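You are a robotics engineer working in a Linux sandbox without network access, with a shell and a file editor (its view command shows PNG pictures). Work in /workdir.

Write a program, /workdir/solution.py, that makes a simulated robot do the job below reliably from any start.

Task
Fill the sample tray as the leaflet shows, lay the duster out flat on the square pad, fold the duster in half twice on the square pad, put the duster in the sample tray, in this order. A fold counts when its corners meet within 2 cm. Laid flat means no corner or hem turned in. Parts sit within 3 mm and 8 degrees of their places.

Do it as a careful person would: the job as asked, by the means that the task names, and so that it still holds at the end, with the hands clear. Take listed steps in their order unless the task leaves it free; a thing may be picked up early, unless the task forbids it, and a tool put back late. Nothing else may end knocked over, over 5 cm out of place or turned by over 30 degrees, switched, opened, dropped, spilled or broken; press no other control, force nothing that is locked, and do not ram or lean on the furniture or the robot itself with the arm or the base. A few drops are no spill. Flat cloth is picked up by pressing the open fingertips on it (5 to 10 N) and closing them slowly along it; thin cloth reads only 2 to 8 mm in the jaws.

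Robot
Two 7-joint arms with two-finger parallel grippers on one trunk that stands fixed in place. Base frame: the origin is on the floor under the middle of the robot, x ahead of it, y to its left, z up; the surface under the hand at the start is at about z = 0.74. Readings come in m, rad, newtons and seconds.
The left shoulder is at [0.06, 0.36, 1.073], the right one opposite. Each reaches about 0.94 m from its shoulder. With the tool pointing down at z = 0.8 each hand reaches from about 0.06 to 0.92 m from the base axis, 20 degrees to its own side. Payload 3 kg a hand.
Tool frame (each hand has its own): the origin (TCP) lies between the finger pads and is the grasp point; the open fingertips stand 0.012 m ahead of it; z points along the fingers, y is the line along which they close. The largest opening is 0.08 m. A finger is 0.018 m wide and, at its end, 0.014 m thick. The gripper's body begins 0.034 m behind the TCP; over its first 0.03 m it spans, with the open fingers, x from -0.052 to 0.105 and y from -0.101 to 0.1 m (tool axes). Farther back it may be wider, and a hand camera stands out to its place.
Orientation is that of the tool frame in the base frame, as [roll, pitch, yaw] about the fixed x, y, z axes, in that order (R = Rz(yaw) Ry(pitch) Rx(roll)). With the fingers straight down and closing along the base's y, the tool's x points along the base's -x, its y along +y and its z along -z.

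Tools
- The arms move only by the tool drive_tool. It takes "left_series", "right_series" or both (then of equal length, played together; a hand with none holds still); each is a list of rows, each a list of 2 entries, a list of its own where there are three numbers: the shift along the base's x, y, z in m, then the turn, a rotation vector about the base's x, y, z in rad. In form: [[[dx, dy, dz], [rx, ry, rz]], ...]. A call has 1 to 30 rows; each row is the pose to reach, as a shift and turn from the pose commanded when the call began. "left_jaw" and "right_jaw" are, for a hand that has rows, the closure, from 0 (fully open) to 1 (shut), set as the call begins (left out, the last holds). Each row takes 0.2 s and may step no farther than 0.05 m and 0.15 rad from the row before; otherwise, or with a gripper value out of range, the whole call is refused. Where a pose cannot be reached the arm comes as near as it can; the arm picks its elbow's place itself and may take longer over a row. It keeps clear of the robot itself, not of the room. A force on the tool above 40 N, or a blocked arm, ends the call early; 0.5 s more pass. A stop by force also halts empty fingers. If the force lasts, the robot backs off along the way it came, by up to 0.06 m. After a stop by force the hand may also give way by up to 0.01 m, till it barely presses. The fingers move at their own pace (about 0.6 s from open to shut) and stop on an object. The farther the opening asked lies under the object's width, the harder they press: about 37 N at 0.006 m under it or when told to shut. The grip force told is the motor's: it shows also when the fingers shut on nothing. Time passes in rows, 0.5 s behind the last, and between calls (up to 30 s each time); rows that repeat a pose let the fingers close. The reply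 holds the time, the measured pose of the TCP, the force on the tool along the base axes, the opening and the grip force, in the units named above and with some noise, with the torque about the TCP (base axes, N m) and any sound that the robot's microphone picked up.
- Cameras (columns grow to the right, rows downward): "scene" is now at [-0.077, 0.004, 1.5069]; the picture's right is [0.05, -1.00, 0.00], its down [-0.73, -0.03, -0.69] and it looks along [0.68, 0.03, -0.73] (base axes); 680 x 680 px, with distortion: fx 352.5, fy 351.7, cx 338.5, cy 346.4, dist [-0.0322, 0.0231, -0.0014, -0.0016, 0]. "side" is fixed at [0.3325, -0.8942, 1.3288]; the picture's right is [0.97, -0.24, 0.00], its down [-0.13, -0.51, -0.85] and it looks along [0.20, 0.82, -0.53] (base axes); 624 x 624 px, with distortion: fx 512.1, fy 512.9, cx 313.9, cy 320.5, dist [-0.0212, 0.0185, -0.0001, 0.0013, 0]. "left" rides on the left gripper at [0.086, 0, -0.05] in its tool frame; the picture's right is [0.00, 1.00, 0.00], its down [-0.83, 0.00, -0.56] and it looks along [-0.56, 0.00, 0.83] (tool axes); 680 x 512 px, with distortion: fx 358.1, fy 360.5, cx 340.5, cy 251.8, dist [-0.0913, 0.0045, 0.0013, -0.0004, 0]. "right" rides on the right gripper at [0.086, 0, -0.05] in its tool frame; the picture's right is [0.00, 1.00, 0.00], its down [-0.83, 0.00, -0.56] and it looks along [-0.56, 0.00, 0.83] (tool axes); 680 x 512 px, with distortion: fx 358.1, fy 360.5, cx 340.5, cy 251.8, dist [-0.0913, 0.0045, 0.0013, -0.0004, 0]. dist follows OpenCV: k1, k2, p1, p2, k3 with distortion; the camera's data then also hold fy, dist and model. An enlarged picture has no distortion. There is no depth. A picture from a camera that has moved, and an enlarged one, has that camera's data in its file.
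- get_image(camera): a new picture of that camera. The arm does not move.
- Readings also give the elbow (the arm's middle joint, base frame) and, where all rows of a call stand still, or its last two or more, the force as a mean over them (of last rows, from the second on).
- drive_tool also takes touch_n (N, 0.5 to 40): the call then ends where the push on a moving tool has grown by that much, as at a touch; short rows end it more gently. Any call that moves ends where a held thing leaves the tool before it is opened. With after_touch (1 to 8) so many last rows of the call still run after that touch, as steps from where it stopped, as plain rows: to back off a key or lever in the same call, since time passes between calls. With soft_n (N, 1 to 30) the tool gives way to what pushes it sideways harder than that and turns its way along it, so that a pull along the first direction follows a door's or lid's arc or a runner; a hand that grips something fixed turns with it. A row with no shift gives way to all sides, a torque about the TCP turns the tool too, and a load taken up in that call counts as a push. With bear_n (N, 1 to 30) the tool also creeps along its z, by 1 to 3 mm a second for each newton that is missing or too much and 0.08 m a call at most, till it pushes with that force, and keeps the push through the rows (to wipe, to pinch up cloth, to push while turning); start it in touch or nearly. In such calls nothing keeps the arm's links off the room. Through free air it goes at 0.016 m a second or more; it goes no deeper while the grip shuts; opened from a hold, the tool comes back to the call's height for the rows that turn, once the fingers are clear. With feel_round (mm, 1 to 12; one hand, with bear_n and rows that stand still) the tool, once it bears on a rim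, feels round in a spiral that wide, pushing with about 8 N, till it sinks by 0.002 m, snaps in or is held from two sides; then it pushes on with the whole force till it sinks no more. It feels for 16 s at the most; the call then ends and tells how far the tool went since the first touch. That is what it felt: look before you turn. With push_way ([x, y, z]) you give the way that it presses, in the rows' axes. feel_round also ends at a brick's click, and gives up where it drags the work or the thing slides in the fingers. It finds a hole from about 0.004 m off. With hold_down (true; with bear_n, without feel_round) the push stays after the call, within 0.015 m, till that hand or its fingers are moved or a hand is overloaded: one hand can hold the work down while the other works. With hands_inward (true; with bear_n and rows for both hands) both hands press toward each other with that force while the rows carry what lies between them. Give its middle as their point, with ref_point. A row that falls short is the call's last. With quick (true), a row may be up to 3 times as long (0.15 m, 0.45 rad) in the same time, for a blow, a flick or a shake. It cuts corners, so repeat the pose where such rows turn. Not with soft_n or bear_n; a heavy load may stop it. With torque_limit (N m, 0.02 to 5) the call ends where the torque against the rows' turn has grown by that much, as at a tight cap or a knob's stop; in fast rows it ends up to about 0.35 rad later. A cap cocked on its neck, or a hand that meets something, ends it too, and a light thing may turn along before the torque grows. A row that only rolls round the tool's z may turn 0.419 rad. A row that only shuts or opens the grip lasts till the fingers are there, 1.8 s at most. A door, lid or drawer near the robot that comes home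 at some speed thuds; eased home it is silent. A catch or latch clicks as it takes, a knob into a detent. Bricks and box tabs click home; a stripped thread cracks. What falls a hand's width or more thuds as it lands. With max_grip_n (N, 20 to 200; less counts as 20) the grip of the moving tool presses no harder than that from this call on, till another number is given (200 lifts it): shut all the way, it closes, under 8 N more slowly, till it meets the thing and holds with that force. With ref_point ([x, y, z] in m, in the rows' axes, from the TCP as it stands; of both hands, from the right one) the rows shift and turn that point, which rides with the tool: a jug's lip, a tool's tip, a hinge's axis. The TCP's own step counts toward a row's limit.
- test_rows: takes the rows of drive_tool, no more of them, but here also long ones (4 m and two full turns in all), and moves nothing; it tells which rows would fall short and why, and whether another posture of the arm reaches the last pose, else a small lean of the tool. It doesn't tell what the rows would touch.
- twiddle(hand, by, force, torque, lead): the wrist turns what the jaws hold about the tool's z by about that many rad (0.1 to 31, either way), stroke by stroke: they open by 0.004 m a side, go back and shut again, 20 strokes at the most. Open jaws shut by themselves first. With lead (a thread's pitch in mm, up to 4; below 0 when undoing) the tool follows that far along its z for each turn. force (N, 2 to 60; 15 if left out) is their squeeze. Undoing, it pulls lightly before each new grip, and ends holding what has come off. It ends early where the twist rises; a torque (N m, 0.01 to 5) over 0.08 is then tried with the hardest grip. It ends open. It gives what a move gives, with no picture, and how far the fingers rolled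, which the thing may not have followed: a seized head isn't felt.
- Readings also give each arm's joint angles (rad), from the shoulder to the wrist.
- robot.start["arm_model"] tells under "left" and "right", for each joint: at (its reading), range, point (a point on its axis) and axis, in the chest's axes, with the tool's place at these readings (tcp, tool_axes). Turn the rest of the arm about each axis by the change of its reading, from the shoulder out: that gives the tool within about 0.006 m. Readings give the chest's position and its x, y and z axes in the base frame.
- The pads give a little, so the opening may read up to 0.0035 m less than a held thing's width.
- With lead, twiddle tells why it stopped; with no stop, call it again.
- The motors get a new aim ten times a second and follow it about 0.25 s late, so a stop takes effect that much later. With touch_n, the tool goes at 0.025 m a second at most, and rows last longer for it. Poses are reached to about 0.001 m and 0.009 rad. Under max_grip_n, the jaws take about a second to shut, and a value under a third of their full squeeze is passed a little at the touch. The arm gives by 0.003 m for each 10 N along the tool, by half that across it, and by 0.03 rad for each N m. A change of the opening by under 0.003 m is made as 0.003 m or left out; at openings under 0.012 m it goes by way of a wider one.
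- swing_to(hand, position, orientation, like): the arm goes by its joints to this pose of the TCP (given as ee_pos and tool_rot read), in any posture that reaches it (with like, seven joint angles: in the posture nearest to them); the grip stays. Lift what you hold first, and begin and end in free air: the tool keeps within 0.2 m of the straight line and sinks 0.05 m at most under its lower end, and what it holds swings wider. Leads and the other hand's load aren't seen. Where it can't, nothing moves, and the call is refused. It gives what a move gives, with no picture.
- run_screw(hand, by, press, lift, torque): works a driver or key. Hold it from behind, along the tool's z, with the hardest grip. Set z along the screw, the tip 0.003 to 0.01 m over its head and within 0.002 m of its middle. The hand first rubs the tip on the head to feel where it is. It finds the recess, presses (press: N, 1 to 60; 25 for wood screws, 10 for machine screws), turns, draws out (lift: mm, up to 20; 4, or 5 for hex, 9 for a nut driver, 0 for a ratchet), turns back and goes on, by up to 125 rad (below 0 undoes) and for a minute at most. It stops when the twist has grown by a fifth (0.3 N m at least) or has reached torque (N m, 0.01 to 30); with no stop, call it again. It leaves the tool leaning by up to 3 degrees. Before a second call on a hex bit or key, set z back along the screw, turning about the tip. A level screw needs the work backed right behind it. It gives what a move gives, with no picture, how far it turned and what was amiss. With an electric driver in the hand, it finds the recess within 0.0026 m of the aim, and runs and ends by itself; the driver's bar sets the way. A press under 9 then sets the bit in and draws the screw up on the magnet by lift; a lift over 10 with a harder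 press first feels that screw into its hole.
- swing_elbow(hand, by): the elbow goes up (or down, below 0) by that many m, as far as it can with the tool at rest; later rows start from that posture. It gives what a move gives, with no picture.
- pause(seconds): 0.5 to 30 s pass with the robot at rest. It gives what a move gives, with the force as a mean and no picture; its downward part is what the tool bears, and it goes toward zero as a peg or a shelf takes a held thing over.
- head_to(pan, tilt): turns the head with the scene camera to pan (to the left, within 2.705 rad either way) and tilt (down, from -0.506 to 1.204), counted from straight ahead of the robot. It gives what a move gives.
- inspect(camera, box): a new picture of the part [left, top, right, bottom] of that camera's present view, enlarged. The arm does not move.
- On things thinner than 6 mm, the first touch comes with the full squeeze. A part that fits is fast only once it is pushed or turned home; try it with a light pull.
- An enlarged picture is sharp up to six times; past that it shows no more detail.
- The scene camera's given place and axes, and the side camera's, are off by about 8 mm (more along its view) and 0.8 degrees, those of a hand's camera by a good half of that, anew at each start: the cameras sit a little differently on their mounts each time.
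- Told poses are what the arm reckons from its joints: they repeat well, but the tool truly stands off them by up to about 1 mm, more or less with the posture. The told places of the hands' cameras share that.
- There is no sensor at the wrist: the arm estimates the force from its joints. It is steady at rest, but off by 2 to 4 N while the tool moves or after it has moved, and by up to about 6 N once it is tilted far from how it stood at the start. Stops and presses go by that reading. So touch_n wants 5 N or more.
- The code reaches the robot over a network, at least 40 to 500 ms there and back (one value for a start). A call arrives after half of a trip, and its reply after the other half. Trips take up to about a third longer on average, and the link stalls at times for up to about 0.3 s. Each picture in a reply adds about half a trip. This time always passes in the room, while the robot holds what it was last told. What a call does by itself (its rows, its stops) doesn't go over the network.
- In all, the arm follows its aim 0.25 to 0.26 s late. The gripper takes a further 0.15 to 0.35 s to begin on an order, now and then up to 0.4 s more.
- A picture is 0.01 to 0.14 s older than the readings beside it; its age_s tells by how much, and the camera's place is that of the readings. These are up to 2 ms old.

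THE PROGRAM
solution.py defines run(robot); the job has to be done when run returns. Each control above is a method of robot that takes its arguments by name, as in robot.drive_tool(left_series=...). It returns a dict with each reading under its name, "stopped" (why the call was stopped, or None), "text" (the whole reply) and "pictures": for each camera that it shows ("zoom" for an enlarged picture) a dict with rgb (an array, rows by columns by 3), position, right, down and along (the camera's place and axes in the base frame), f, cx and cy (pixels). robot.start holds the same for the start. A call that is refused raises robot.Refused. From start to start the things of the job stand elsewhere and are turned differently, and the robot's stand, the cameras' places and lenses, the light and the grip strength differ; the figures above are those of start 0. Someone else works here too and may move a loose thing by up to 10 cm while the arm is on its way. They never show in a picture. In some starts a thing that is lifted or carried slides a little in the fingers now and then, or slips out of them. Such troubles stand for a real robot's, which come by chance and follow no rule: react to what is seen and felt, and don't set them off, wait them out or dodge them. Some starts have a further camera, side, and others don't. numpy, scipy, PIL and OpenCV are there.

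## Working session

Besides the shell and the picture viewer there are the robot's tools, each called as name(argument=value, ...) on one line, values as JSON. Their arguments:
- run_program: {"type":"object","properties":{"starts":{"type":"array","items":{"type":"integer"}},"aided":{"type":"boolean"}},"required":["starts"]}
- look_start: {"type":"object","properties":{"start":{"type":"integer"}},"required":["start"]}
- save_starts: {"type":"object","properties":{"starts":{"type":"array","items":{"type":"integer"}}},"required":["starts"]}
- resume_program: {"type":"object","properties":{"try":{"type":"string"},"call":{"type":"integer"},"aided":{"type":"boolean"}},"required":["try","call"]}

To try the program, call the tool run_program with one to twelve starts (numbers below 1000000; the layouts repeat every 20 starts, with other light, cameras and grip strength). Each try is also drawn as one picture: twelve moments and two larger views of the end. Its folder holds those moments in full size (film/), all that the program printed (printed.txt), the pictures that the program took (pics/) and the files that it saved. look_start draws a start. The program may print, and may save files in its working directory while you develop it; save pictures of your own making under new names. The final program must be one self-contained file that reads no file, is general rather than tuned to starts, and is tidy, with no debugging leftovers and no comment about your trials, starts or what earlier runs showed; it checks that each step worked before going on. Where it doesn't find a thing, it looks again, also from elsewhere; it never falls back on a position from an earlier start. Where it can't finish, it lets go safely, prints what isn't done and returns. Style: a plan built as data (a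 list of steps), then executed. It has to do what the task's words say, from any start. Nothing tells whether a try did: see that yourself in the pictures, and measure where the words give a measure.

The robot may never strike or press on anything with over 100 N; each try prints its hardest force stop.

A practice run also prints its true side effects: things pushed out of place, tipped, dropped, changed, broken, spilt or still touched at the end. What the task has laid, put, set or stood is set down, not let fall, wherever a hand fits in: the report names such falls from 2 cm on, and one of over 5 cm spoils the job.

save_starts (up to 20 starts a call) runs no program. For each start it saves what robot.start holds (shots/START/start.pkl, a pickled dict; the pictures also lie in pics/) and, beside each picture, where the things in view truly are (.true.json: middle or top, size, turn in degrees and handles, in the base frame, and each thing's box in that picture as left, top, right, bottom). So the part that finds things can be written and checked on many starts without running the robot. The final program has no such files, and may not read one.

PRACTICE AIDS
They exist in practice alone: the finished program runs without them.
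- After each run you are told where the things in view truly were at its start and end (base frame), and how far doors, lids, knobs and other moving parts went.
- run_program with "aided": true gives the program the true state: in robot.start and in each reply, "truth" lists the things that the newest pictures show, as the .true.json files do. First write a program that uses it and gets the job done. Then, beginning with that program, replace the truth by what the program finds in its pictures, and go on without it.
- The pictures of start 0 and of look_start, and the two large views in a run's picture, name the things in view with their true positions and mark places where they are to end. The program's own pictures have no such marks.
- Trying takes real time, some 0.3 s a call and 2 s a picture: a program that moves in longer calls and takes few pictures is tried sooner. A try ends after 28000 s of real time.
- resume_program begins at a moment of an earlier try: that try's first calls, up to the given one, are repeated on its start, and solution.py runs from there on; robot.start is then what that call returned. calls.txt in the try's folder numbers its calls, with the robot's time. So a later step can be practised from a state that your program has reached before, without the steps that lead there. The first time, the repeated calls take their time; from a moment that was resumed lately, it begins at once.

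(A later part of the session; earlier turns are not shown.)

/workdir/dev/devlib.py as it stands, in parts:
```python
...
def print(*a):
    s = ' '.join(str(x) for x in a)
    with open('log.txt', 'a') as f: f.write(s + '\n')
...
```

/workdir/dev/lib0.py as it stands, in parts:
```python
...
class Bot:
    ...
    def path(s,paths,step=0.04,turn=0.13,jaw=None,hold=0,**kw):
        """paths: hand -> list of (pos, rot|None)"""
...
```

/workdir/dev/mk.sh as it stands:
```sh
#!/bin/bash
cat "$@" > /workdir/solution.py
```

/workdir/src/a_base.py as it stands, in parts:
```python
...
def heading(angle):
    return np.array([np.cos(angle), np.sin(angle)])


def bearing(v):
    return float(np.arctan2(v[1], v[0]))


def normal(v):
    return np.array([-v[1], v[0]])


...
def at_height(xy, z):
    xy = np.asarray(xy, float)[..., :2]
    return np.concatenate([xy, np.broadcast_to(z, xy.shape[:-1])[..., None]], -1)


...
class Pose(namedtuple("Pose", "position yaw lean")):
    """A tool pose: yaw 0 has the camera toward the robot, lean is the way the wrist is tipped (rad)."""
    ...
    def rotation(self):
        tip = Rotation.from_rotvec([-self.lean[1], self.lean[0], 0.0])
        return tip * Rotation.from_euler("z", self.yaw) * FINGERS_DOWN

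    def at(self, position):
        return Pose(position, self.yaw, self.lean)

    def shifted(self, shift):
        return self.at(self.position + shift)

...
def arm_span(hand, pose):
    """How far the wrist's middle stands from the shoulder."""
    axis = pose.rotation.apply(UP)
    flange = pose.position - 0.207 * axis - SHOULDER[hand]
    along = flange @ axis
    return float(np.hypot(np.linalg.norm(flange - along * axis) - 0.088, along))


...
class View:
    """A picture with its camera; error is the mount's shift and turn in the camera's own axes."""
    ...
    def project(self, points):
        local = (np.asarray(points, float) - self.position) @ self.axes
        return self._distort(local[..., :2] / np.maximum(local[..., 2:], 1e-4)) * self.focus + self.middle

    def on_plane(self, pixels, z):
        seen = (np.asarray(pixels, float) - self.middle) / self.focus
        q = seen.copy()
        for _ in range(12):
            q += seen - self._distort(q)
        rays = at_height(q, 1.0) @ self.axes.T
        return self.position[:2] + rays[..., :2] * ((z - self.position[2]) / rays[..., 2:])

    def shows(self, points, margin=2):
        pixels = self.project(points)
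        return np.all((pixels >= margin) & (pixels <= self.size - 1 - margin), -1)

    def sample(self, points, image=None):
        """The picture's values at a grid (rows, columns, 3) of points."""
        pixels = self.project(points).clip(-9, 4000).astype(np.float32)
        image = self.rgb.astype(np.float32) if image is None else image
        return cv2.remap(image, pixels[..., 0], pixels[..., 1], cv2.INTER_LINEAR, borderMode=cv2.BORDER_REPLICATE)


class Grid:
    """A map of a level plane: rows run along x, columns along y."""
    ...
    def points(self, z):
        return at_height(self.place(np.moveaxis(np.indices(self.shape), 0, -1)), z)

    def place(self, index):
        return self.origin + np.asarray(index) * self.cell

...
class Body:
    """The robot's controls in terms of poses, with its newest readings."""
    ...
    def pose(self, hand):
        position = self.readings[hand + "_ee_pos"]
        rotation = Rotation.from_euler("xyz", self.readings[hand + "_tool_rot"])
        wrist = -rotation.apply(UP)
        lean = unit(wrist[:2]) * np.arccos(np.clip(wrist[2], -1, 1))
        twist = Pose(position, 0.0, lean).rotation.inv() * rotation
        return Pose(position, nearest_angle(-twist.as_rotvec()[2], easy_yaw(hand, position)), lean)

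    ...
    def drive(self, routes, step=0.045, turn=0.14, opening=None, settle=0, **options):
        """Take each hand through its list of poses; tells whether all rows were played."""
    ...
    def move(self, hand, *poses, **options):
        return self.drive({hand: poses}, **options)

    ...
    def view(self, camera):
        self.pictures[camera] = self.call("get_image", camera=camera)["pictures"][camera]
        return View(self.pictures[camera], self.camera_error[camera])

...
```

```bash
cd /workdir; ls runs/005_start0; cat runs/005_start0/log.txt | cut -c1-220; grep -h -i -E "short|stopped|REFUS" runs/005*/log.txt | cut -c1-400
```

```text
calls.txt
film
film.png
log.txt
p003.pkl
p005.pkl
p007.pkl
p009.pkl
p011.pkl
p012.pkl
p014.pkl
p016.pkl
p018.pkl
p020.pkl
p022.pkl
p025.pkl
p027.pkl
p029.pkl
pics
printed.txt
solution.py
/workdir/runs/005_start0
[0.6   0.225 0.742] [ 0.6   -0.11   0.754] Pose(position=array([0.6191, 0.2704, 1.0677]), yaw=0.0025926535897936587, lean=array([ 0.    , -0.0006])) Pose(position=array([ 0.5517, -0.3462,  1.0716]), yaw=-0.00059265358979
   [1] t=2.6 drive_tool {} Lx10 [0.3799, 0.6202, 1.0495] F[-0.1, 2.5, -0.3] o=0.08/0.1 Rx10 [0.3799, -0.6206, 1.0495] F[0.1, 1.3, 0.9] o=0.08/0.0
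   [2] t=3.7 head_to {'pan': -0.06, 'tilt': 0.87}
   [3] t=3.7 get_image {'camera': 'scene'}
Pose(position=array([ 0.5084, -0.11  ,  0.871 ]), yaw=0.0, lean=array([0.298, 0.   ])) True
   [4] t=7.3 drive_tool {} Rx14 [0.5082, -0.1096, 0.8715] F[-0.2, 1.2, 1.6] o=0.08/0.0
   [5] t=7.3 get_image {'camera': 'right'}
Pose(position=array([ 0.5   , -0.0998,  0.9186]), yaw=1.5707963267948966, lean=array([0.   , 0.398])) True
   [6] t=10.6 drive_tool {} Rx13 [0.5004, -0.1003, 0.9181] F[-1.1, 0.0, -0.7] o=0.08/0.2
   [7] t=10.6 get_image {'camera': 'right'}
Pose(position=array([ 0.503 , -0.1198,  0.9186]), yaw=-1.2707963267948965, lean=array([ 0.1176, -0.3802])) True
   [8] t=15.9 drive_tool {} Rx23 [0.5032, -0.1198, 0.919] F[0.2, 1.6, -0.7] o=0.08/0.1
   [9] t=15.9 get_image {'camera': 'right'}
Pose(position=array([ 0.4847, -0.11  ,  0.8518]), yaw=0.0, lean=array([0., 0.])) True
   [10] t=18.8 drive_tool {} Rx11 [0.4846, -0.1092, 0.8516] F[-0.3, 1.7, 0.9] o=0.08/0.1
   [11] t=18.8 get_image {'camera': 'right'}
   [12] t=18.8 inspect {'camera': 'right', 'box': [288, 155, 546, 350]}
Pose(position=array([ 0.4889, -0.39  ,  0.9636]), yaw=0.0, lean=array([0.298, 0.   ])) True
   [13] t=21.9 drive_tool {} Rx12 [0.4885, -0.3911, 0.9632] F[1.0, 0.5, 0.2] o=0.08/0.1
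   [14] t=21.9 get_image {'camera': 'right'}
Pose(position=array([ 0.6789, -0.39  ,  0.9636]), yaw=0.0, lean=array([0.298, 0.   ])) True
   [15] t=24.0 drive_tool {} Rx7 [0.6788, -0.3891, 0.9644] F[-0.5, -0.9, 0.2] o=0.08/0.0
   [16] t=24.0 get_image {'camera': 'right'}
white sample reflector [ 0.524 -0.363  0.754] True
   [17] t=26.1 drive_tool {} Rx7 [0.5139, -0.3633, 0.8297] F[-0.5, 1.4, 1.0] o=0.08/0.1
   [18] t=26.1 inspect {'camera': 'right', 'box': [236, 192, 446, 350]}
silver sample reflector [ 0.629 -0.297  0.754] True
   [19] t=27.7 drive_tool {} Rx5 [0.6195, -0.2969, 0.8305] F[1.1, 1.1, 0.2] o=0.08/0.1
   [20] t=27.7 inspect {'camera': 'right', 'box': [235, 190, 445, 348]}
green sample lens [ 0.795 -0.297  0.751] True
   [21] t=29.6 drive_tool {} Rx6 [0.7849, -0.2968, 0.8293] F[-0.6, 0.7, -0.2] o=0.08/0.0
   [22] t=29.6 inspect {'camera': 'right', 'box': [236, 190, 444, 346]}
   [23] t=32.9 drive_tool {} Rx13 [0.3797, -0.6203, 1.0501] F[0.5, 1.3, -0.1] o=0.08/0.0
Pose(position=array([0.6021, 0.225 , 1.0156]), yaw=0.0, lean=array([0.448, 0.   ])) True
   [24] t=36.0 drive_tool {} Lx12 [0.6019, 0.2252, 1.0153] F[-0.5, -1.6, 0.2] o=0.08/0.0
   [25] t=36.0 get_image {'camera': 'left'}
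Pose(position=array([0.6   , 0.2229, 1.0156]), yaw=-1.5707963267948966, lean=array([ 0.   , -0.448])) True
   [26] t=39.5 drive_tool {} Lx14 [0.6001, 0.2229, 1.0162] F[-2.2, 0.4, 2.0] o=0.08/0.1
   [27] t=39.5 get_image {'camera': 'left'}
Pose(position=array([0.601 , 0.2268, 1.0156]), yaw=1.0707963267948966, lean=array([0.2148, 0.3931])) True
   [28] t=44.3 drive_tool {} Lx21 [0.601, 0.2272, 1.0155] F[0.9, 0.8, 0.7] o=0.08/0.2
   [29] t=44.3 get_image {'camera': 'left'}
real 57.40056538581848
   [21] t=30.7 drive_tool {} Rx8 [0.7245, -0.3881, 0.8482] F[0.0, -0.2, 0.3] o=0.0799/0.0 stops so far: 1, the hardest at 40 N stopped in row 8 (right hand): the force on the tool passed its limit at 40 N (the readings are from after the stop); the commanded pose is now the measured one
```

```bash
cd /workdir; cat > dev/ld.py <<'E'
import sys,pickle,glob,os,cv2,numpy as np
sys.path.insert(0,'/workdir')
def source(*names):
    g={}
    for f in sorted(glob.glob('/workdir/src/*.py')):
        if not names or os.path.basename(f)[0] in names: exec(compile(open(f).read(),f,'exec'),g)
    return g
def load(f):
    p=pickle.load(open(f,'rb')); p['rgb']=cv2.imdecode(p['rgb'],1); return p
def thing(p,name,key=None):
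    for t in p['truth'] or []:
        if t['name']==name and (key is None or key in t): return t
def sheet(out,ims,cols,w=None,labels=None):
    r=[]
    for i,im in enumerate(ims):
        im=np.clip(im,0,255).astype(np.uint8)
        if im.ndim==2: im=np.dstack([im]*3)
        im=np.ascontiguousarray(im[...,::-1])
        if w: im=cv2.resize(im,(w,int(im.shape[0]*w/im.shape[1])),interpolation=cv2.INTER_AREA if w<im.shape[1] else cv2.INTER_CUBIC)
        if labels: cv2.putText(im,str(labels[i]),(3,13),0,0.45,(0,0,0),3);cv2.putText(im,str(labels[i]),(3,13),0,0.45,(0,255,255),1)
        r.append(im)
    h=max(i.shape[0] for i in r); ww=max(i.shape[1] for i in r)
    r=[cv2.copyMakeBorder(i,0,h-i.shape[0],0,ww-i.shape[1],0) for i in r]
    while len(r)%cols: r.append(r[0]*0)
    cv2.imwrite('/workdir/view/'+out,np.vstack([np.hstack(r[i:i+cols]) for i in range(0,len(r),cols)]))
np.set_printoptions(precision=4,suppress=True,linewidth=200)
E
cd dev; python3 -c "
from ld import *
R='/workdir/runs/005_start'
fs=[R+'5/p003.pkl',R+'5/p016.pkl',R+'0/p012.pkl',R+'0/p018.pkl',R+'0/p020.pkl',R+'0/p022.pkl']
sheet('a.png',[load(f)['rgb'][:512] for f in fs],3,600)
"
```

```text
(no output)
```

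View /workdir/view/a.png

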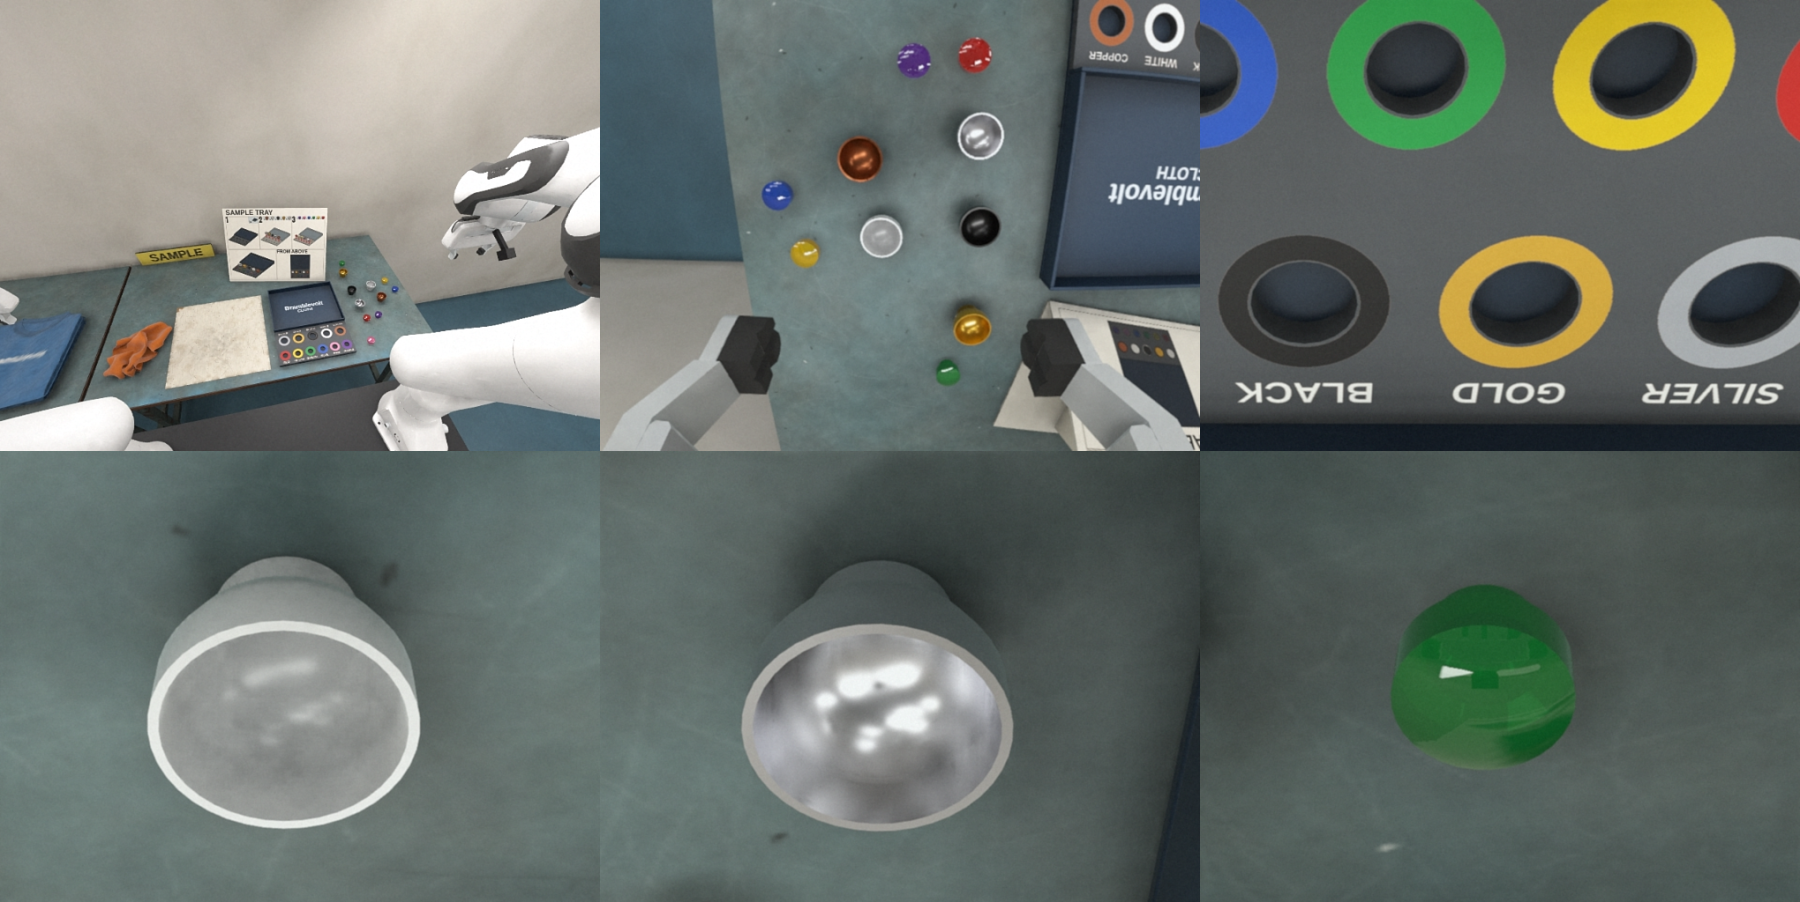

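```bash
cd /workdir/dev; cat > geo1.py <<'E'
from ld import *
g=source('a'); globals().update(g)
R='/workdir/runs/005_start'
def circle(view,c,z,r,span=0.004):
    ang=np.linspace(0,2*np.pi,72,endpoint=False); u=np.stack([np.cos(ang),np.sin(ang)],-1)
    for sp in(span,0.0015):
        rr=r+np.linspace(-sp,sp,41)
        v=view.sample(at_height(c+u[:,None]*rr[None,:,None],z))
        gr=np.linalg.norm(ndimage.gaussian_filter1d(v,1.5,axis=1,order=1),axis=-1)
        k=gr[:,1:-1].argmax(1)+1; i=np.arange(len(k))
        a,b,d=gr[i,k-1],gr[i,k],gr[i,k+1]; kk=k+np.clip(0.5*(a-d)/(a-2*b+d-1e-9),-1,1)
        P=c+u*(rr[0]+kk*(rr[1]-rr[0]))[:,None]
        s=optimize.least_squares(lambda x:np.linalg.norm(P-x[:2],axis=1)-x[2],[*c,r],loss='cauchy',f_scale=0.0003,x_scale=0.001)
        c,r=s.x[:2],s.x[2]
    return c,r,np.median(abs(s.fun))
ims=[]
for s in (0,3,5,7,9,11,13,18):
    ps=[load(f'{R}{s}/p{n:03d}.pkl') for n in (5,7,9,11)]
    T=np.array(thing(ps[0],'sample tray','centre')['centre'][:2])
    if s==0:
        G=Grid(T+[-0.09,0],np.array([0.09,0.15]),0.0005)
        sheet('a.png',[View(p).sample(G.points(0.753)) for p in ps],2)
    L=[(-0.069,y,0.0195) for y in np.arange(-2,3)*0.05]+[(-0.128,y,0.017) for y in np.arange(-2.5,3)*0.042]
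    err=np.zeros(6); X=np.array([l[:2] for l in L])+T; z=0.753; rad=np.array([l[2] for l in L])
    for it in range(3):
        obs=[];rs=[]
        for p in ps:
            v=View(p,err); o=[circle(v,X[i],z,rad[i],0.005 if it==0 else 0.002) for i in range(11)]
            obs.append(v.project(at_height([a[0] for a in o],z))); rs.append([a[1] for a in o])
        def res(x): return np.concatenate([(View(p,x[:6]).on_plane(o,x[6])-x[7:].reshape(-1,2)).ravel() for p,o in zip(ps,obs)]+[x[:6]*0.03])
        so=optimize.least_squares(res,np.r_[err,z,X.ravel()],loss='cauchy',f_scale=0.0005,x_scale=0.001)
        err,z,X=so.x[:6],so.x[6],so.x[7:].reshape(-1,2); rad=np.median(rs,0)
    print(s,'err',err,'z',round(z,4),'rms',np.sqrt((so.fun**2).mean()).round(5),'r',rad[[0,1,3,5,8]])
    print('   x',(X-T)[:,0],'\n   y',(X-T)[:,1])
    pickle.dump((err,z,X),open(f'/workdir/dev/cal{s}.pkl','wb'))
    v=View(load(f'{R}{s}/p012.pkl'),err)
    print('   holes',[ (circle(v,X[i],z,r0,0.0004)[1]).round(5) for i,r0 in ((2,0.0115),(2,0.0122),(8,0.0092),(8,0.0098))])
    if s==0:
        G=Grid(X[3]+[-0.03,-0.02],np.array([0.06,0.06]),0.00015); sheet('b.png',[v.sample(G.points(z))],1)
E
python3 geo1.py
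```

```text
0 err [ 0.0073 -0.0031  0.0066 -0.0112 -0.0308  0.0231] z 0.7513 rms 0.00094 r [0.0206 0.0197 0.0204 0.0187 0.0161]
   x [-0.0731 -0.073  -0.0713 -0.0705 -0.0691 -0.1327 -0.1325 -0.1289 -0.1302 -0.1284 -0.1278] 
   y [-0.1014 -0.0504 -0.0003  0.0488  0.1007 -0.1016 -0.06   -0.0188  0.0201  0.0637  0.1025]
   holes [np.float64(0.01187), np.float64(0.01241), np.float64(0.00951), np.float64(0.01023)]
3 err [-0.0059  0.0024  0.0082  0.0081  0.0304 -0.0019] z 0.752 rms 0.00068 r [0.0201 0.0195 0.0197 0.017  0.0177]
   x [-0.0711 -0.0704 -0.0705 -0.0709 -0.0702 -0.1256 -0.128  -0.1272 -0.1272 -0.1269 -0.1279] 
   y [-0.096  -0.0508 -0.0011  0.048   0.0967 -0.103  -0.0626 -0.0215  0.0209  0.0623  0.104 ]
   holes [np.float64(0.01103), np.float64(0.01215), np.float64(0.00935), np.float64(0.0097)]
5 err [-0.0024  0.0025 -0.0013  0.0039  0.0093  0.0081] z 0.7521 rms 0.00063 r [0.0222 0.0201 0.0194 0.0183 0.0155]
   x [-0.0689 -0.0704 -0.0694 -0.0688 -0.0672 -0.1308 -0.1334 -0.1285 -0.129  -0.1308 -0.13  ] 
   y [-0.1016 -0.0519 -0.0008  0.0501  0.1024 -0.1048 -0.0654 -0.0207  0.0202  0.064   0.1093]
   holes [np.float64(0.0119), np.float64(0.01226), np.float64(0.00955), np.float64(0.01016)]
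7 err [-0.0043 -0.0048 -0.0028 -0.0196  0.0207  0.0071] z 0.7509 rms 0.00099 r [0.0221 0.0211 0.0213 0.0188 0.0174]
   x [-0.0704 -0.0702 -0.0697 -0.0696 -0.0674 -0.1317 -0.132  -0.1333 -0.1333 -0.132  -0.1316] 
   y [-0.1034 -0.0529  0.0005  0.0541  0.1055 -0.1044 -0.0648 -0.0207  0.0223  0.0666  0.107 ]
   holes [np.float64(0.01158), np.float64(0.01205), np.float64(0.00925), np.float64(0.01029)]
9 err [ 0.0002 -0.0007 -0.0033 -0.0078  0.0059 -0.0101] z 0.7537 rms 0.00102 r [0.0219 0.0212 0.0205 0.0186 0.0173]
   x [-0.0684 -0.0695 -0.0692 -0.0698 -0.07   -0.1285 -0.13   -0.1292 -0.1294 -0.1316 -0.1305] 
   y [-0.1035 -0.0511  0.001   0.0513  0.1014 -0.1052 -0.064  -0.0219  0.0226  0.0632  0.1074]
   holes [np.float64(0.01162), np.float64(0.01241), np.float64(0.00899), np.float64(0.00977)]
11 err [-0.0076  0.0011  0.0105  0.0002  0.0332  0.0073] z 0.7513 rms 0.00062 r [0.0217 0.0209 0.0196 0.0181 0.0175]
   x [-0.0707 -0.0705 -0.071  -0.0704 -0.069  -0.1269 -0.1275 -0.1284 -0.1279 -0.128  -0.1268] 
   y [-0.0953 -0.0502 -0.0016  0.0486  0.0979 -0.1002 -0.063  -0.0215  0.0192  0.0631  0.099 ]
   holes [np.float64(0.01188), np.float64(0.0126), np.float64(0.00896), np.float64(0.00924)]
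13 err [ 0.0008  0.001   0.0048  0.     -0.0017 -0.0031] z 0.7513 rms 0.00064 r [0.0199 0.0205 0.0191 0.0176 0.0174]
   x [-0.069  -0.0701 -0.071  -0.0703 -0.0678 -0.1278 -0.1287 -0.1292 -0.1295 -0.1297 -0.1257] 
   y [-0.0967 -0.0492  0.0022  0.0502  0.0974 -0.1011 -0.0638 -0.0195  0.0221  0.0628  0.1033]
   holes [np.float64(0.01116), np.float64(0.01249), np.float64(0.00859), np.float64(0.00961)]
18 err [0.0009 0.0032 0.0053 0.0088 0.001  0.0208] z 0.7524 rms 0.0006 r [0.0204 0.0198 0.019  0.0173 0.0156]
   x [-0.0722 -0.0718 -0.0711 -0.0703 -0.069  -0.1295 -0.1299 -0.1317 -0.1284 -0.1253 -0.1264] 
   y [-0.0976 -0.0489 -0.0005  0.0492  0.0975 -0.1014 -0.0614 -0.0199  0.0213  0.064   0.1056]
   holes [np.float64(0.01148), np.float64(0.01246), np.float64(0.0093), np.float64(0.00989)]
```

View /workdir/view/a.png

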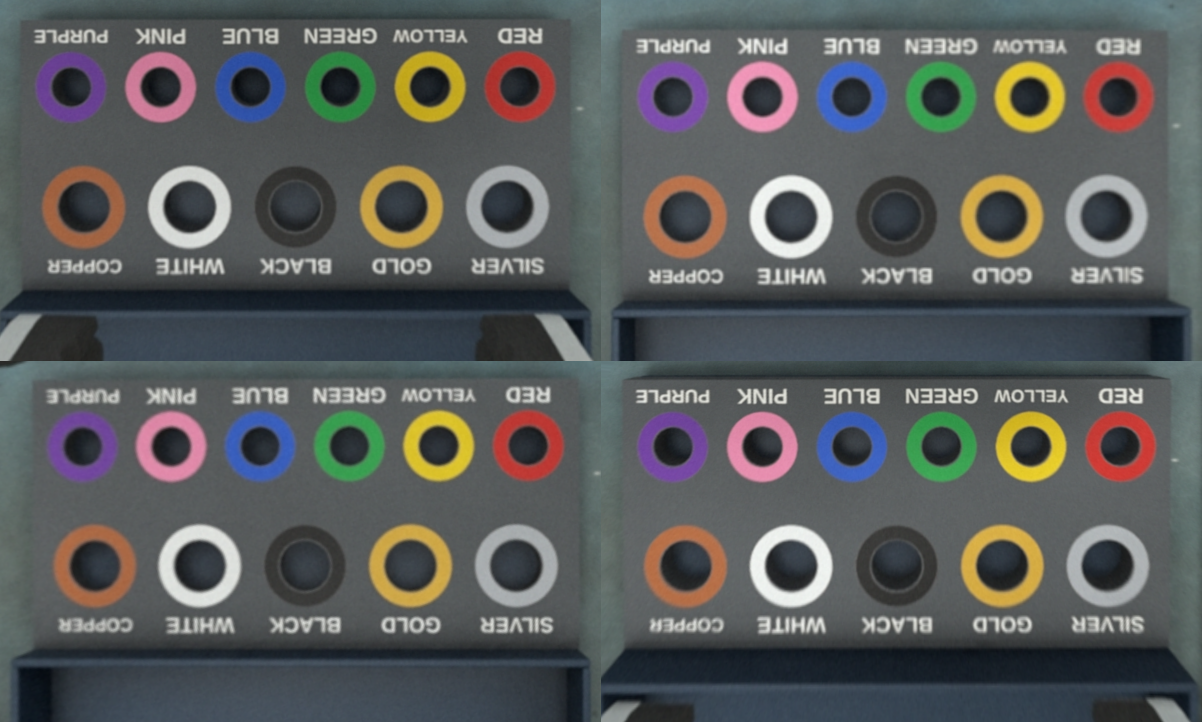

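```bash
cd /workdir; cat > src/b_see.py <<'E'
# ---------------------------------------------------------------- seeing shapes

def lab(rgb):
    """Lightness and the two colour axes, on one scale."""
    return cv2.cvtColor(np.clip(rgb, 0, 255).astype(np.float32) / 255, cv2.COLOR_RGB2Lab)


def edge_field(image, blur=1.0, full=2.0):
    """Edges as complex numbers: the angle is twice the gradient's, the size rises to 1 with contrast."""
    smooth = cv2.GaussianBlur(lab(image), (0, 0), blur)
    slope = cv2.Sobel(smooth, cv2.CV_32F, 0, 1) / 8 + 1j * cv2.Sobel(smooth, cv2.CV_32F, 1, 0) / 8
    field = (slope ** 2).sum(-1)
    return field / (np.abs(field) + full ** 2)


def circle_votes(field, radius):
    """For each cell, how well a circle of that radius (in cells) round it lies on edges: 1 at best."""
    reach = int(radius + 3)
    offset = np.arange(-reach, reach + 1)[:, None] + 1j * np.arange(-reach, reach + 1)
    weight = np.exp(-0.5 * ((np.abs(offset) - radius) / 0.8) ** 2)
    kernel = weight / weight.sum() * np.exp(2j * np.angle(offset))
    return sum(cv2.filter2D(np.float32(part(field)), -1, np.float32(part(kernel)), borderType=cv2.BORDER_CONSTANT)
               for part in (np.real, np.imag))


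def peak(values):
    return np.array(np.unravel_index(np.argmax(values), values.shape))


def edge_points(view, points, normals, z, span):
    """The sharpest edge within span of each point, along its normal, and its contrast."""
    offsets = np.linspace(-span, span, 41)
    strips = lab(view.sample(at_height(points[:, None] + normals[:, None] * offsets[:, None], z)))
    slope = np.linalg.norm(ndimage.gaussian_filter1d(strips, 2.0, axis=1, order=1), axis=-1)
    rows, best = np.arange(len(points)), slope[:, 1:-1].argmax(1) + 1
    before, top, after = (slope[rows, best + i] for i in (-1, 0, 1))
    fine = np.clip(0.5 * (after - before) / np.maximum(2 * top - before - after, 1e-6), -1, 1)
    contrast = np.linalg.norm(strips[:, :4].mean(1) - strips[:, -4:].mean(1), axis=-1)
    return points + normals * (offsets[best] + fine * span / 20)[:, None], contrast


def fit_circle(view, middle, z, radius, span=0.0012):
    """Middle and radius of the circle near the given one, and the share of its edge that fits."""
    normals = heading(np.linspace(0, 2 * np.pi, 90, endpoint=False)).T
    circle = np.array([*middle[:2], radius])
    for _ in range(2):
        edge, _ = edge_points(view, circle[:2] + normals * circle[2], normals, z, span)
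        fit = optimize.least_squares(lambda c: np.linalg.norm(edge - c[:2], axis=1) - c[2], circle,
                                     loss="cauchy", f_scale=span / 6, x_scale=0.001)
        circle = fit.x
    return circle[:2], circle[2], float(np.mean(np.abs(fit.fun) < span / 4))


def find_circle(view, near, z, radius, within, cell=0.0005):
    """The middle of the best circle of that radius within some distance of a place, and its votes."""
    grid = Grid(near, within + radius + 4 * cell, cell)
    points = grid.points(z)
    votes = circle_votes(edge_field(view.sample(points)) * view.shows(points), radius / cell)
    votes[np.linalg.norm(points[..., :2] - near[:2], axis=-1) > within] = -1
    return grid.place(peak(votes)), float(votes.max())


E
cd dev; cat > geo1.py <<'E'
from ld import *
g=source('a','b'); globals().update(g)
R='/workdir/runs/005_start'
ALL=[]
for s in (0,3,5,7,9,11,13,18):
    ps=[load(f'{R}{s}/p{n:03d}.pkl') for n in (5,7,9,11)]
    T=np.array(thing(ps[0],'sample tray','centre')['centre'][:2])
    L=[(-0.0735,y,0.0205) for y in np.arange(-2,3)*0.053]+[(-0.133,y,0.0175) for y in np.arange(-2.5,3)*0.045]
    err=np.zeros(6); X=np.array([l[:2] for l in L])+T; z=0.753; rad=np.array([l[2] for l in L])
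    for it in range(3):
        obs=[];rs=[]
        for p in ps:
            v=View(p,err); o=[fit_circle(v,find_circle(v,X[i],z,rad[i],0.012 if it==0 else 0.003)[0],z,rad[i]) for i in range(11)]
            obs.append(v.project(at_height([a[0] for a in o],z))); rs.append([a[1] for a in o])
        def res(x): return np.concatenate([(View(p,x[:6]).on_plane(o,x[6])-x[7:].reshape(-1,2)).ravel() for p,o in zip(ps,obs)]+[x[:6]*0.03])
        so=optimize.least_squares(res,np.r_[err,z,X.ravel()],loss='cauchy',f_scale=0.0005,x_scale=0.001)
        err,z,X=so.x[:6],so.x[6],so.x[7:].reshape(-1,2); rad=np.median(rs,0)
    print(s,'err',err,'z',round(z,4),'rms',np.sqrt((so.fun**2).mean()).round(5),'r',rad[[0,1,3,5,8]],'c',(X-T).mean(0))
    ALL.append(X-T)
    pickle.dump((err,z,X),open(f'/workdir/dev/cal{s}.pkl','wb'))
    v=View(load(f'{R}{s}/p012.pkl'),err)
    if s==0:
        G=Grid(X[3]+[-0.03,-0.02],np.array([0.055,0.06]),0.00015); sheet('b.png',[v.sample(G.points(z))],1)
        for i in (2,3,8):
            c=fit_circle(v,X[i],z,rad[i])[0]
            rr=np.arange(0.008,0.0135,0.00015); a=np.linspace(0,6.28,90)
            print(i,[(round(r*1000,2),int(x)) for r,x in zip(rr.tolist(),np.median(v.sample(at_height(c+heading(a).T[:,None]*rr[:,None],z))[...,1],0))])
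print(np.mean(ALL,0).T,np.std(ALL,0).T)
E
python3 geo1.py
```

```text
0 err [ 0.0026 -0.0005  0.0064 -0.0107 -0.0002 -0.0004] z 0.751 rms 9e-05 r [0.0202 0.0203 0.0203 0.0171 0.0172] c [-0.107   0.0002]
2 [(8.0, 42), (8.15, 41), (8.3, 42), (8.45, 40), (8.6, 39), (8.75, 38), (8.9, 38), (9.05, 39), (9.2, 39), (9.35, 39), (9.5, 39), (9.65, 40), (9.8, 40), (9.95, 40), (10.1, 40), (10.25, 41), (10.4, 41), (10.55, 41), (10.7, 40), (10.85, 41), (11.0, 41), (11.15, 42), (11.3, 42), (11.45, 42), (11.6, 42), (11.75, 43), (11.9, 47), (12.05, 54), (12.2, 60), (12.35, 64), (12.5, 77), (12.65, 91), (12.8, 94), (12.95, 95), (13.1, 92), (13.25, 82), (13.4, 68)]
3 [(8.0, 39), (8.15, 38), (8.3, 38), (8.45, 39), (8.6, 38), (8.75, 38), (8.9, 38), (9.05, 38), (9.2, 38), (9.35, 39), (9.5, 39), (9.65, 39), (9.8, 39), (9.95, 40), (10.1, 40), (10.25, 40), (10.4, 40), (10.55, 40), (10.7, 40), (10.85, 40), (11.0, 40), (11.15, 41), (11.3, 41), (11.45, 41), (11.6, 42), (11.75, 43), (11.9, 48), (12.05, 52), (12.2, 56), (12.35, 60), (12.5, 78), (12.65, 87), (12.8, 93), (12.95, 104), (13.1, 124), (13.25, 145), (13.4, 161)]
8 [(8.0, 40), (8.15, 41), (8.3, 42), (8.45, 42), (8.6, 43), (8.75, 43), (8.9, 43), (9.05, 44), (9.2, 47), (9.35, 53), (9.5, 71), (9.65, 85), (9.8, 91), (9.95, 102), (10.1, 121), (10.25, 138), (10.4, 149), (10.55, 152), (10.7, 154), (10.85, 156), (11.0, 156), (11.15, 156), (11.3, 155), (11.45, 155), (11.6, 155), (11.75, 155), (11.9, 155), (12.05, 156), (12.2, 155), (12.35, 156), (12.5, 156), (12.65, 156), (12.8, 156), (12.95, 156), (13.1, 157), (13.25, 156), (13.4, 156)]
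3 err [ 0.0061 -0.0006 -0.0033 -0.0035  0.0064  0.0026] z 0.7526 rms 0.0001 r [0.0202 0.0203 0.0203 0.0171 0.0172] c [-0.1075 -0.0011]
5 err [-0.0004  0.0012  0.0004 -0.0035  0.0003 -0.0066] z 0.7521 rms 7e-05 r [0.0202 0.0203 0.0203 0.0171 0.0173] c [-0.1086 -0.0014]
7 err [-0.0026  0.0035  0.0103  0.0025  0.0008  0.0032] z 0.7527 rms 6e-05 r [0.0201 0.0202 0.0202 0.017  0.0172] c [-0.1073 -0.001 ]
9 err [ 0.0046  0.0013  0.0019  0.0013  0.0086 -0.0047] z 0.7519 rms 8e-05 r [0.0201 0.0202 0.0202 0.017  0.0172] c [-0.1073  0.0009]
11 err [-0.0029 -0.001   0.0064 -0.0138  0.0126 -0.0071] z 0.7516 rms 0.00022 r [0.0205 0.0205 0.0205 0.0172 0.0174] c [-0.1096 -0.0012]
13 err [-0.0057  0.0037  0.0043  0.0079 -0.0037  0.0002] z 0.752 rms 8e-05 r [0.0201 0.0202 0.0202 0.017  0.0172] c [-0.1091 -0.0003]
18 err [-0.0001  0.0019  0.0028  0.0005  0.0045  0.0012] z 0.7509 rms 4e-05 r [0.0201 0.0203 0.0203 0.0171 0.0172] c [-0.1093  0.0007]
[[-0.0759 -0.076  -0.0761 -0.0761 -0.0762 -0.1349 -0.135  -0.135  -0.135  -0.1351 -0.1352]
 [-0.1043 -0.0523 -0.0004  0.0516  0.1035 -0.1103 -0.0663 -0.0224  0.0215  0.0655  0.1094]] [[0.0009 0.0009 0.0009 0.001  0.0011 0.001  0.001  0.001  0.0011 0.0012 0.0013]
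 [0.0012 0.0011 0.0009 0.0008 0.0008 0.0012 0.0011 0.0009 0.0008 0.0007 0.0007]]
```

```bash
cd /workdir/dev; cat > geo2.py <<'E'
from ld import *
g=source('a','b'); globals().update(g)
R='/workdir/runs/005_start'
ims=[]
def draw(v,im,c,prof,k=2):
    a=np.linspace(0,2*np.pi,60)
    for r,z in prof:
        for p in v.project(at_height(c+heading(a).T*r,z)): cv2.circle(im,tuple(np.round((p+0.5)*k-0.5).astype(int)),1,(255,0,0),-1)
for s in (0,9,18):
    err,z,X=pickle.load(open(f'cal{s}.pkl','rb')); dz=z-0.752
    p=load(f'{R}{s}/p018.pkl'); v=View(p,err); t=np.array(thing(p,'white sample reflector')['centre'])
    c,_=find_circle(v,t,0.769+dz,0.019,0.005); c,r,q=fit_circle(v,c,0.769+dz,0.019,0.0006)
    print('rim',c-t[:2],r,q)
    # stem: edge along the side that faces the camera
    d=bearing(v.position[:2]-c); n=heading(d+np.linspace(-1,1,21)).T
    e,_=edge_points(v,c+n*0.0115,n,0.74+dz,0.002); print(' stem',np.linalg.norm(e-c,axis=1)*1000)
    im=cv2.resize(v.rgb,None,fx=2,fy=2,interpolation=cv2.INTER_CUBIC); draw(v,im,c,[(0.019,0.769+dz),(0.0115,0.74+dz),(0.019,0.764+dz)]); ims.append(im[200:900,300:1050])
for s in (0,9,18):
    err,z,X=pickle.load(open(f'cal{s}.pkl','rb')); dz=z-0.752
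    p=load(f'{R}{s}/p022.pkl'); v=View(p,err); t=np.array(thing(p,'green sample lens')['centre'])
    c,_=find_circle(v,t,0.758+dz,0.0135,0.005)
    im=cv2.resize(v.rgb,None,fx=2,fy=2,interpolation=cv2.INTER_CUBIC); draw(v,im,c,[(0.0135,0.758+dz),(0.0085,0.74+dz),(0.0135,0.748+dz)]); ims.append(im[200:900,300:1050]); print(c-t[:2])
sheet('a.png',ims,3,600)
E
python3 geo2.py
```

```text
rim [-0.0002  0.0005] 0.018847116714216693 0.9888888888888889
 stem [11.4159 11.3091 11.2716 11.1747 11.1368 11.0784 11.0415 10.9956 10.9783 10.9727 10.9615 10.9428 10.9754 11.0071 11.0482 11.0992 11.1331 11.2132 11.2426 11.3408 11.4265]
rim [-0.0007  0.0009] 0.01869136287695481 0.9888888888888889
 stem [11.2408 11.1728 11.0791 11.023  10.9432 10.9182 10.8821 10.8284 10.8204 10.7846 10.7812 10.7795 10.8106 10.8478 10.8877 10.9781 10.9825 11.0816 11.1402 11.2112 11.345 ]
rim [-0.002   0.0013] 0.01867440772131434 0.9777777777777777
 stem [11.3161 11.2724 11.136  11.0952 11.0221 10.9498 10.953  10.8611 10.8406 10.8421 10.8281 10.869  10.8575 10.8892 10.892  10.9796 11.0598 11.0938 11.1949 11.2264 11.3336]
[0.001 0.   ]
[0.0005 0.0005]
[-0.002   0.0005]
```

View /workdir/view/a.png

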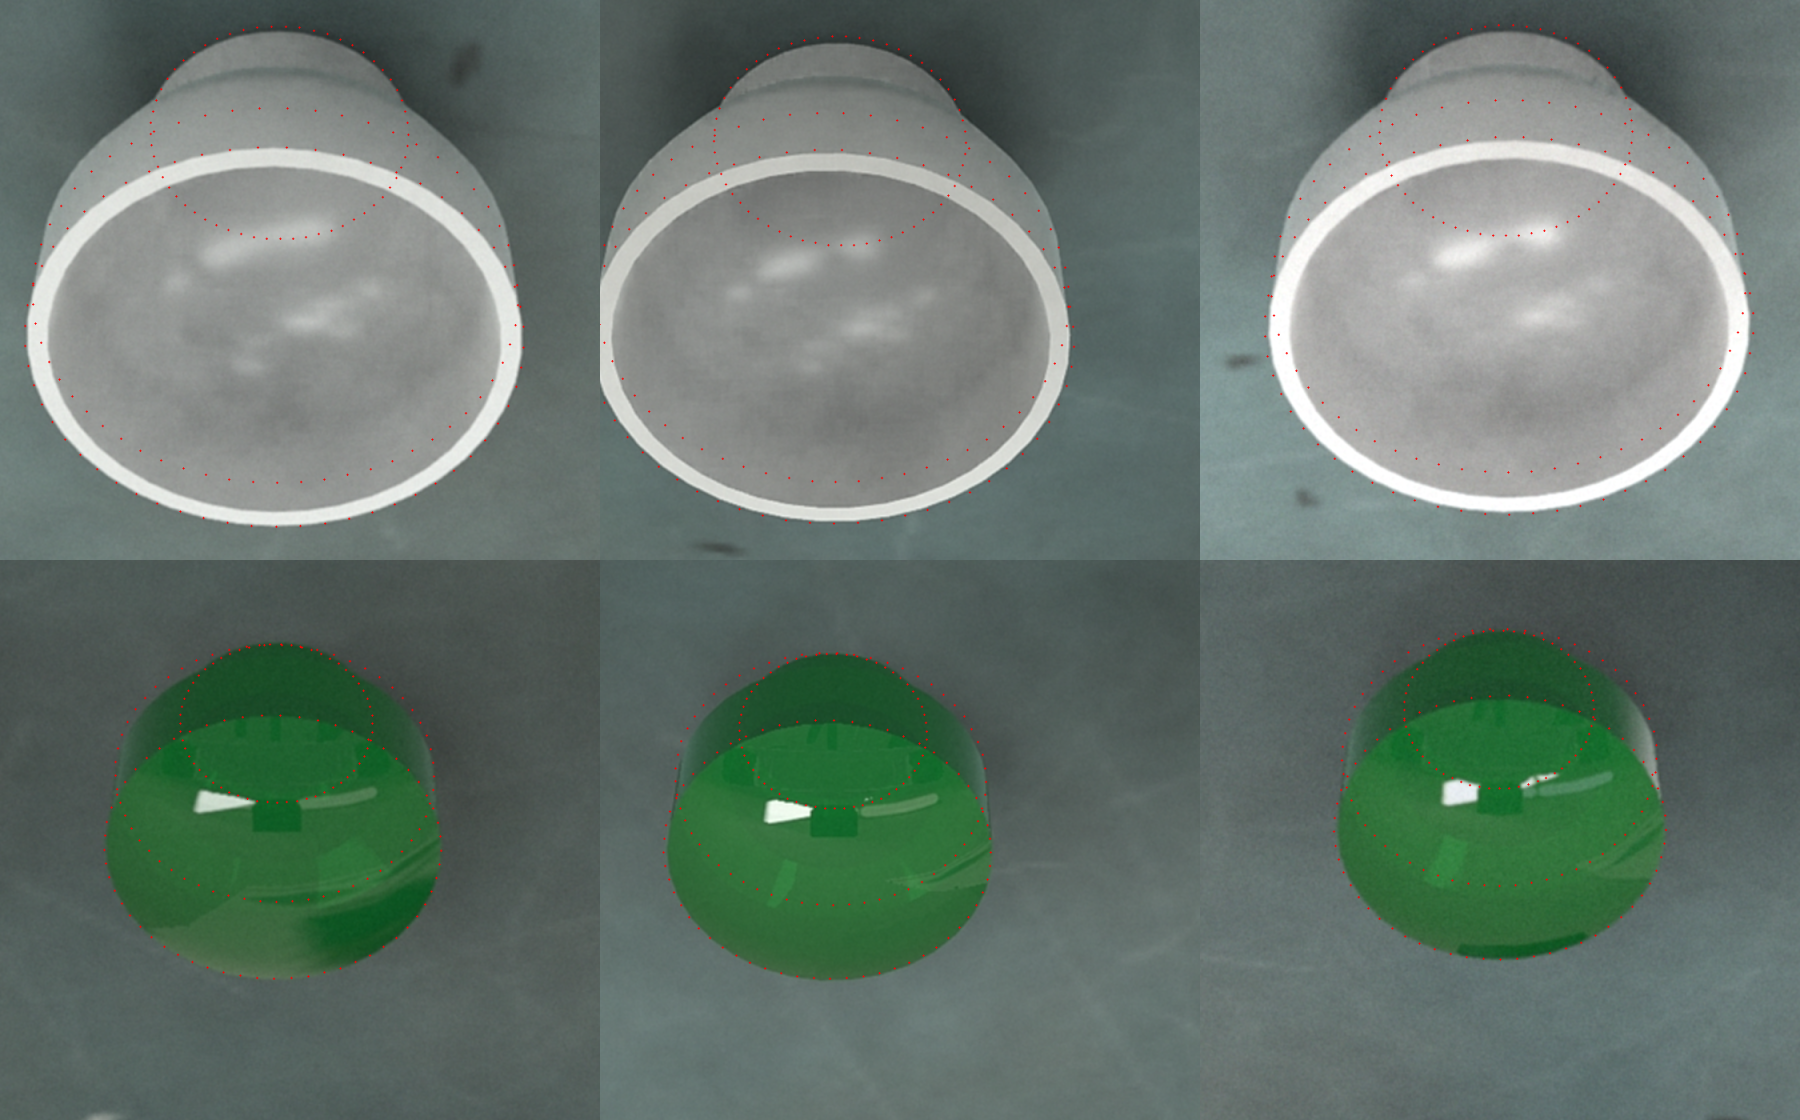

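```bash
cd /workdir; cat > dev/e4.py <<'E'
def test(b,goals):
    a={}
    for h,ps in goals.items():
        o=b.pose(h); a[h+'_series']=[[(p.position-o.position).tolist(),(p.rotation*o.rotation.inv()).as_rotvec().tolist()] for p in ps]
    return b.robot._r.test_rows(**a)['text'][:230]
@dev
def run(robot):
    b=Body(robot)
    def go(h,*p):
        ok=b.move(h,*p); print('  GO',ok,p[-1].position,round(arm_span(h,p[-1]),3),b.readings[h+'_joint angles'],b.readings[h+'_elbow'],b.pose(h).lean)
    b.move('left',Pose([0.38,0.62,1.05],0))
    # start 7: the table begins at x = 0.42, so these are in free air
    go('right',Pose([0.45,-0.32,0.87],np.pi/2))
    for x in (0.36,0.33,0.315,0.29): go('right',Pose([x,-0.32,0.82],np.pi/2))
    go('right',Pose([0.29,-0.32,0.765],np.pi/2))
    go('right',Pose([0.29,-0.32,0.86],np.pi/2))
    go('right',Pose([0.29,-0.37,0.86],0))
    go('right',Pose([0.5,-0.4,0.87],0))
    for lean in (0,0.17,0.35,0.52,0.7,0.85):
        for yaw in (0,):
            best=None
            for r in np.arange(0.76,0.92,0.005):
                p=Pose([0.06+r,-0.36,0.765],yaw,(-lean,0))
                t=test(b,{'right':[p.at([0.7,-0.36,0.8]),p]})
                if 'short' in t: break
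                best=p
            print('lean',lean,best and (best.position[0]-0.06,arm_span('right',best)),t)
    for px,py in ((0.6,0.225),(0.6,-0.025),(0.45,0.125)):
        b.drive({'left':[Pose([px,py+0.2,0.9],-np.pi/2)],'right':[Pose([px,py-0.2,0.9],np.pi/2)]})
        for ang in (90,45,20,0,135,160,180):
            for tilt in (0,0.2,0.4):
                u=heading(np.radians(ang)); out=[]
                for sgn in (-1,1):
                    c=np.array([px,py])+sgn*0.125*normal(u)
                    L=Pose([*(c+u*0.058),0.76],np.radians(ang)-np.pi,u*tilt); Rr=Pose([*(c-u*0.058),0.76],np.radians(ang),-u*tilt)
                    t=test(b,{'left':[L.shifted([*(u*0.1),0.1]),L],'right':[Rr.shifted([*(-u*0.1),0.1]),Rr]})
                    out.append('ok' if 'short' not in t else t.replace('hand would fall short','')[:75])
                print('pair',px,py,ang,tilt,out)
E
dev/mk.sh src/a_base.py dev/devlib.py dev/e4.py
```

```text
(no output)
```

run_program(starts=[7], aided=true)

```text
start 7: the program ran to its end; ended at 41 s after 265 calls; force stops 0; side effects: none; picture: runs/006_start7/film.png
truly, at the start (base frame, m): gold sample reflector middle [0.659, -0.483, 0.754], turned -38.0 degrees; white sample reflector middle [0.581, -0.412, 0.754], turned -178.0 degrees; silver sample reflector middle [0.67, -0.411, 0.754], turned 2.0 degrees; brown sample reflector middle [0.752, -0.504, 0.754], turned -116.0 degrees; black sample reflector middle [0.772, -0.576, 0.754], turned 33.0 degrees; blue sample lens middle [0.861, -0.372, 0.751], turned -32.0 degrees; pink sample lens middle [0.536, -0.612, 0.751], turned 116.0 degrees; red sample lens middle [0.488, -0.448, 0.751], turned 12.0 degrees; purple sample lens middle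 [0.726, -0.4, 0.751], turned 127.0 degrees; yellow sample lens middle [0.526, -0.539, 0.751], turned 51.0 degrees; green sample lens middle [0.822, -0.47, 0.751], turned -4.0 degrees; duster middle [0.685, 0.425, 0.755], its own corners [[0.637, 0.495, 0.741], [0.615, 0.421, 0.741], [0.773, 0.329, 0.741], [0.798, 0.502, 0.742]], 45% lying open; square pad top [0.65, 0.125, 0.742], turned -90.0 degrees; sample tray top [0.717, -0.21, 0.745], turned -90.0 degrees; sample tray middle [0.65, -0.21, 0.754], turned -90.0 degrees
truly, at the end (base frame, m): gold sample reflector middle [0.659, -0.483, 0.754], turned -38.0 degrees; white sample reflector middle [0.581, -0.412, 0.754], turned -178.0 degrees; silver sample reflector middle [0.67, -0.411, 0.754], turned 2.0 degrees; brown sample reflector middle [0.752, -0.504, 0.754], turned -116.0 degrees; black sample reflector middle [0.772, -0.576, 0.754], turned 33.0 degrees; blue sample lens middle [0.861, -0.372, 0.751], turned -32.0 degrees; pink sample lens middle [0.536, -0.612, 0.751], turned 116.0 degrees; red sample lens middle [0.488, -0.448, 0.751], turned 12.0 degrees; purple sample lens middle [0.726, -0.4, 0.751], turned 127.0 degrees; yellow sample lens middle [0.526, -0.539, 0.751], turned 51.0 degrees; green sample lens middle [0.822, -0.47, 0.751], turned -4.0 degrees; duster middle [0.685, 0.425, 0.755], its own corners [[0.637, 0.495, 0.741], [0.615, 0.421, 0.741], [0.773, 0.329, 0.741], [0.798, 0.502, 0.742]], 45% lying open; square pad top [0.65, 0.125, 0.742], turned -90.0 degrees; sample tray top [0.717, -0.21, 0.745], turned -90.0 degrees; sample tray middle [0.65, -0.21, 0.754], turned -90.0 degrees
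```

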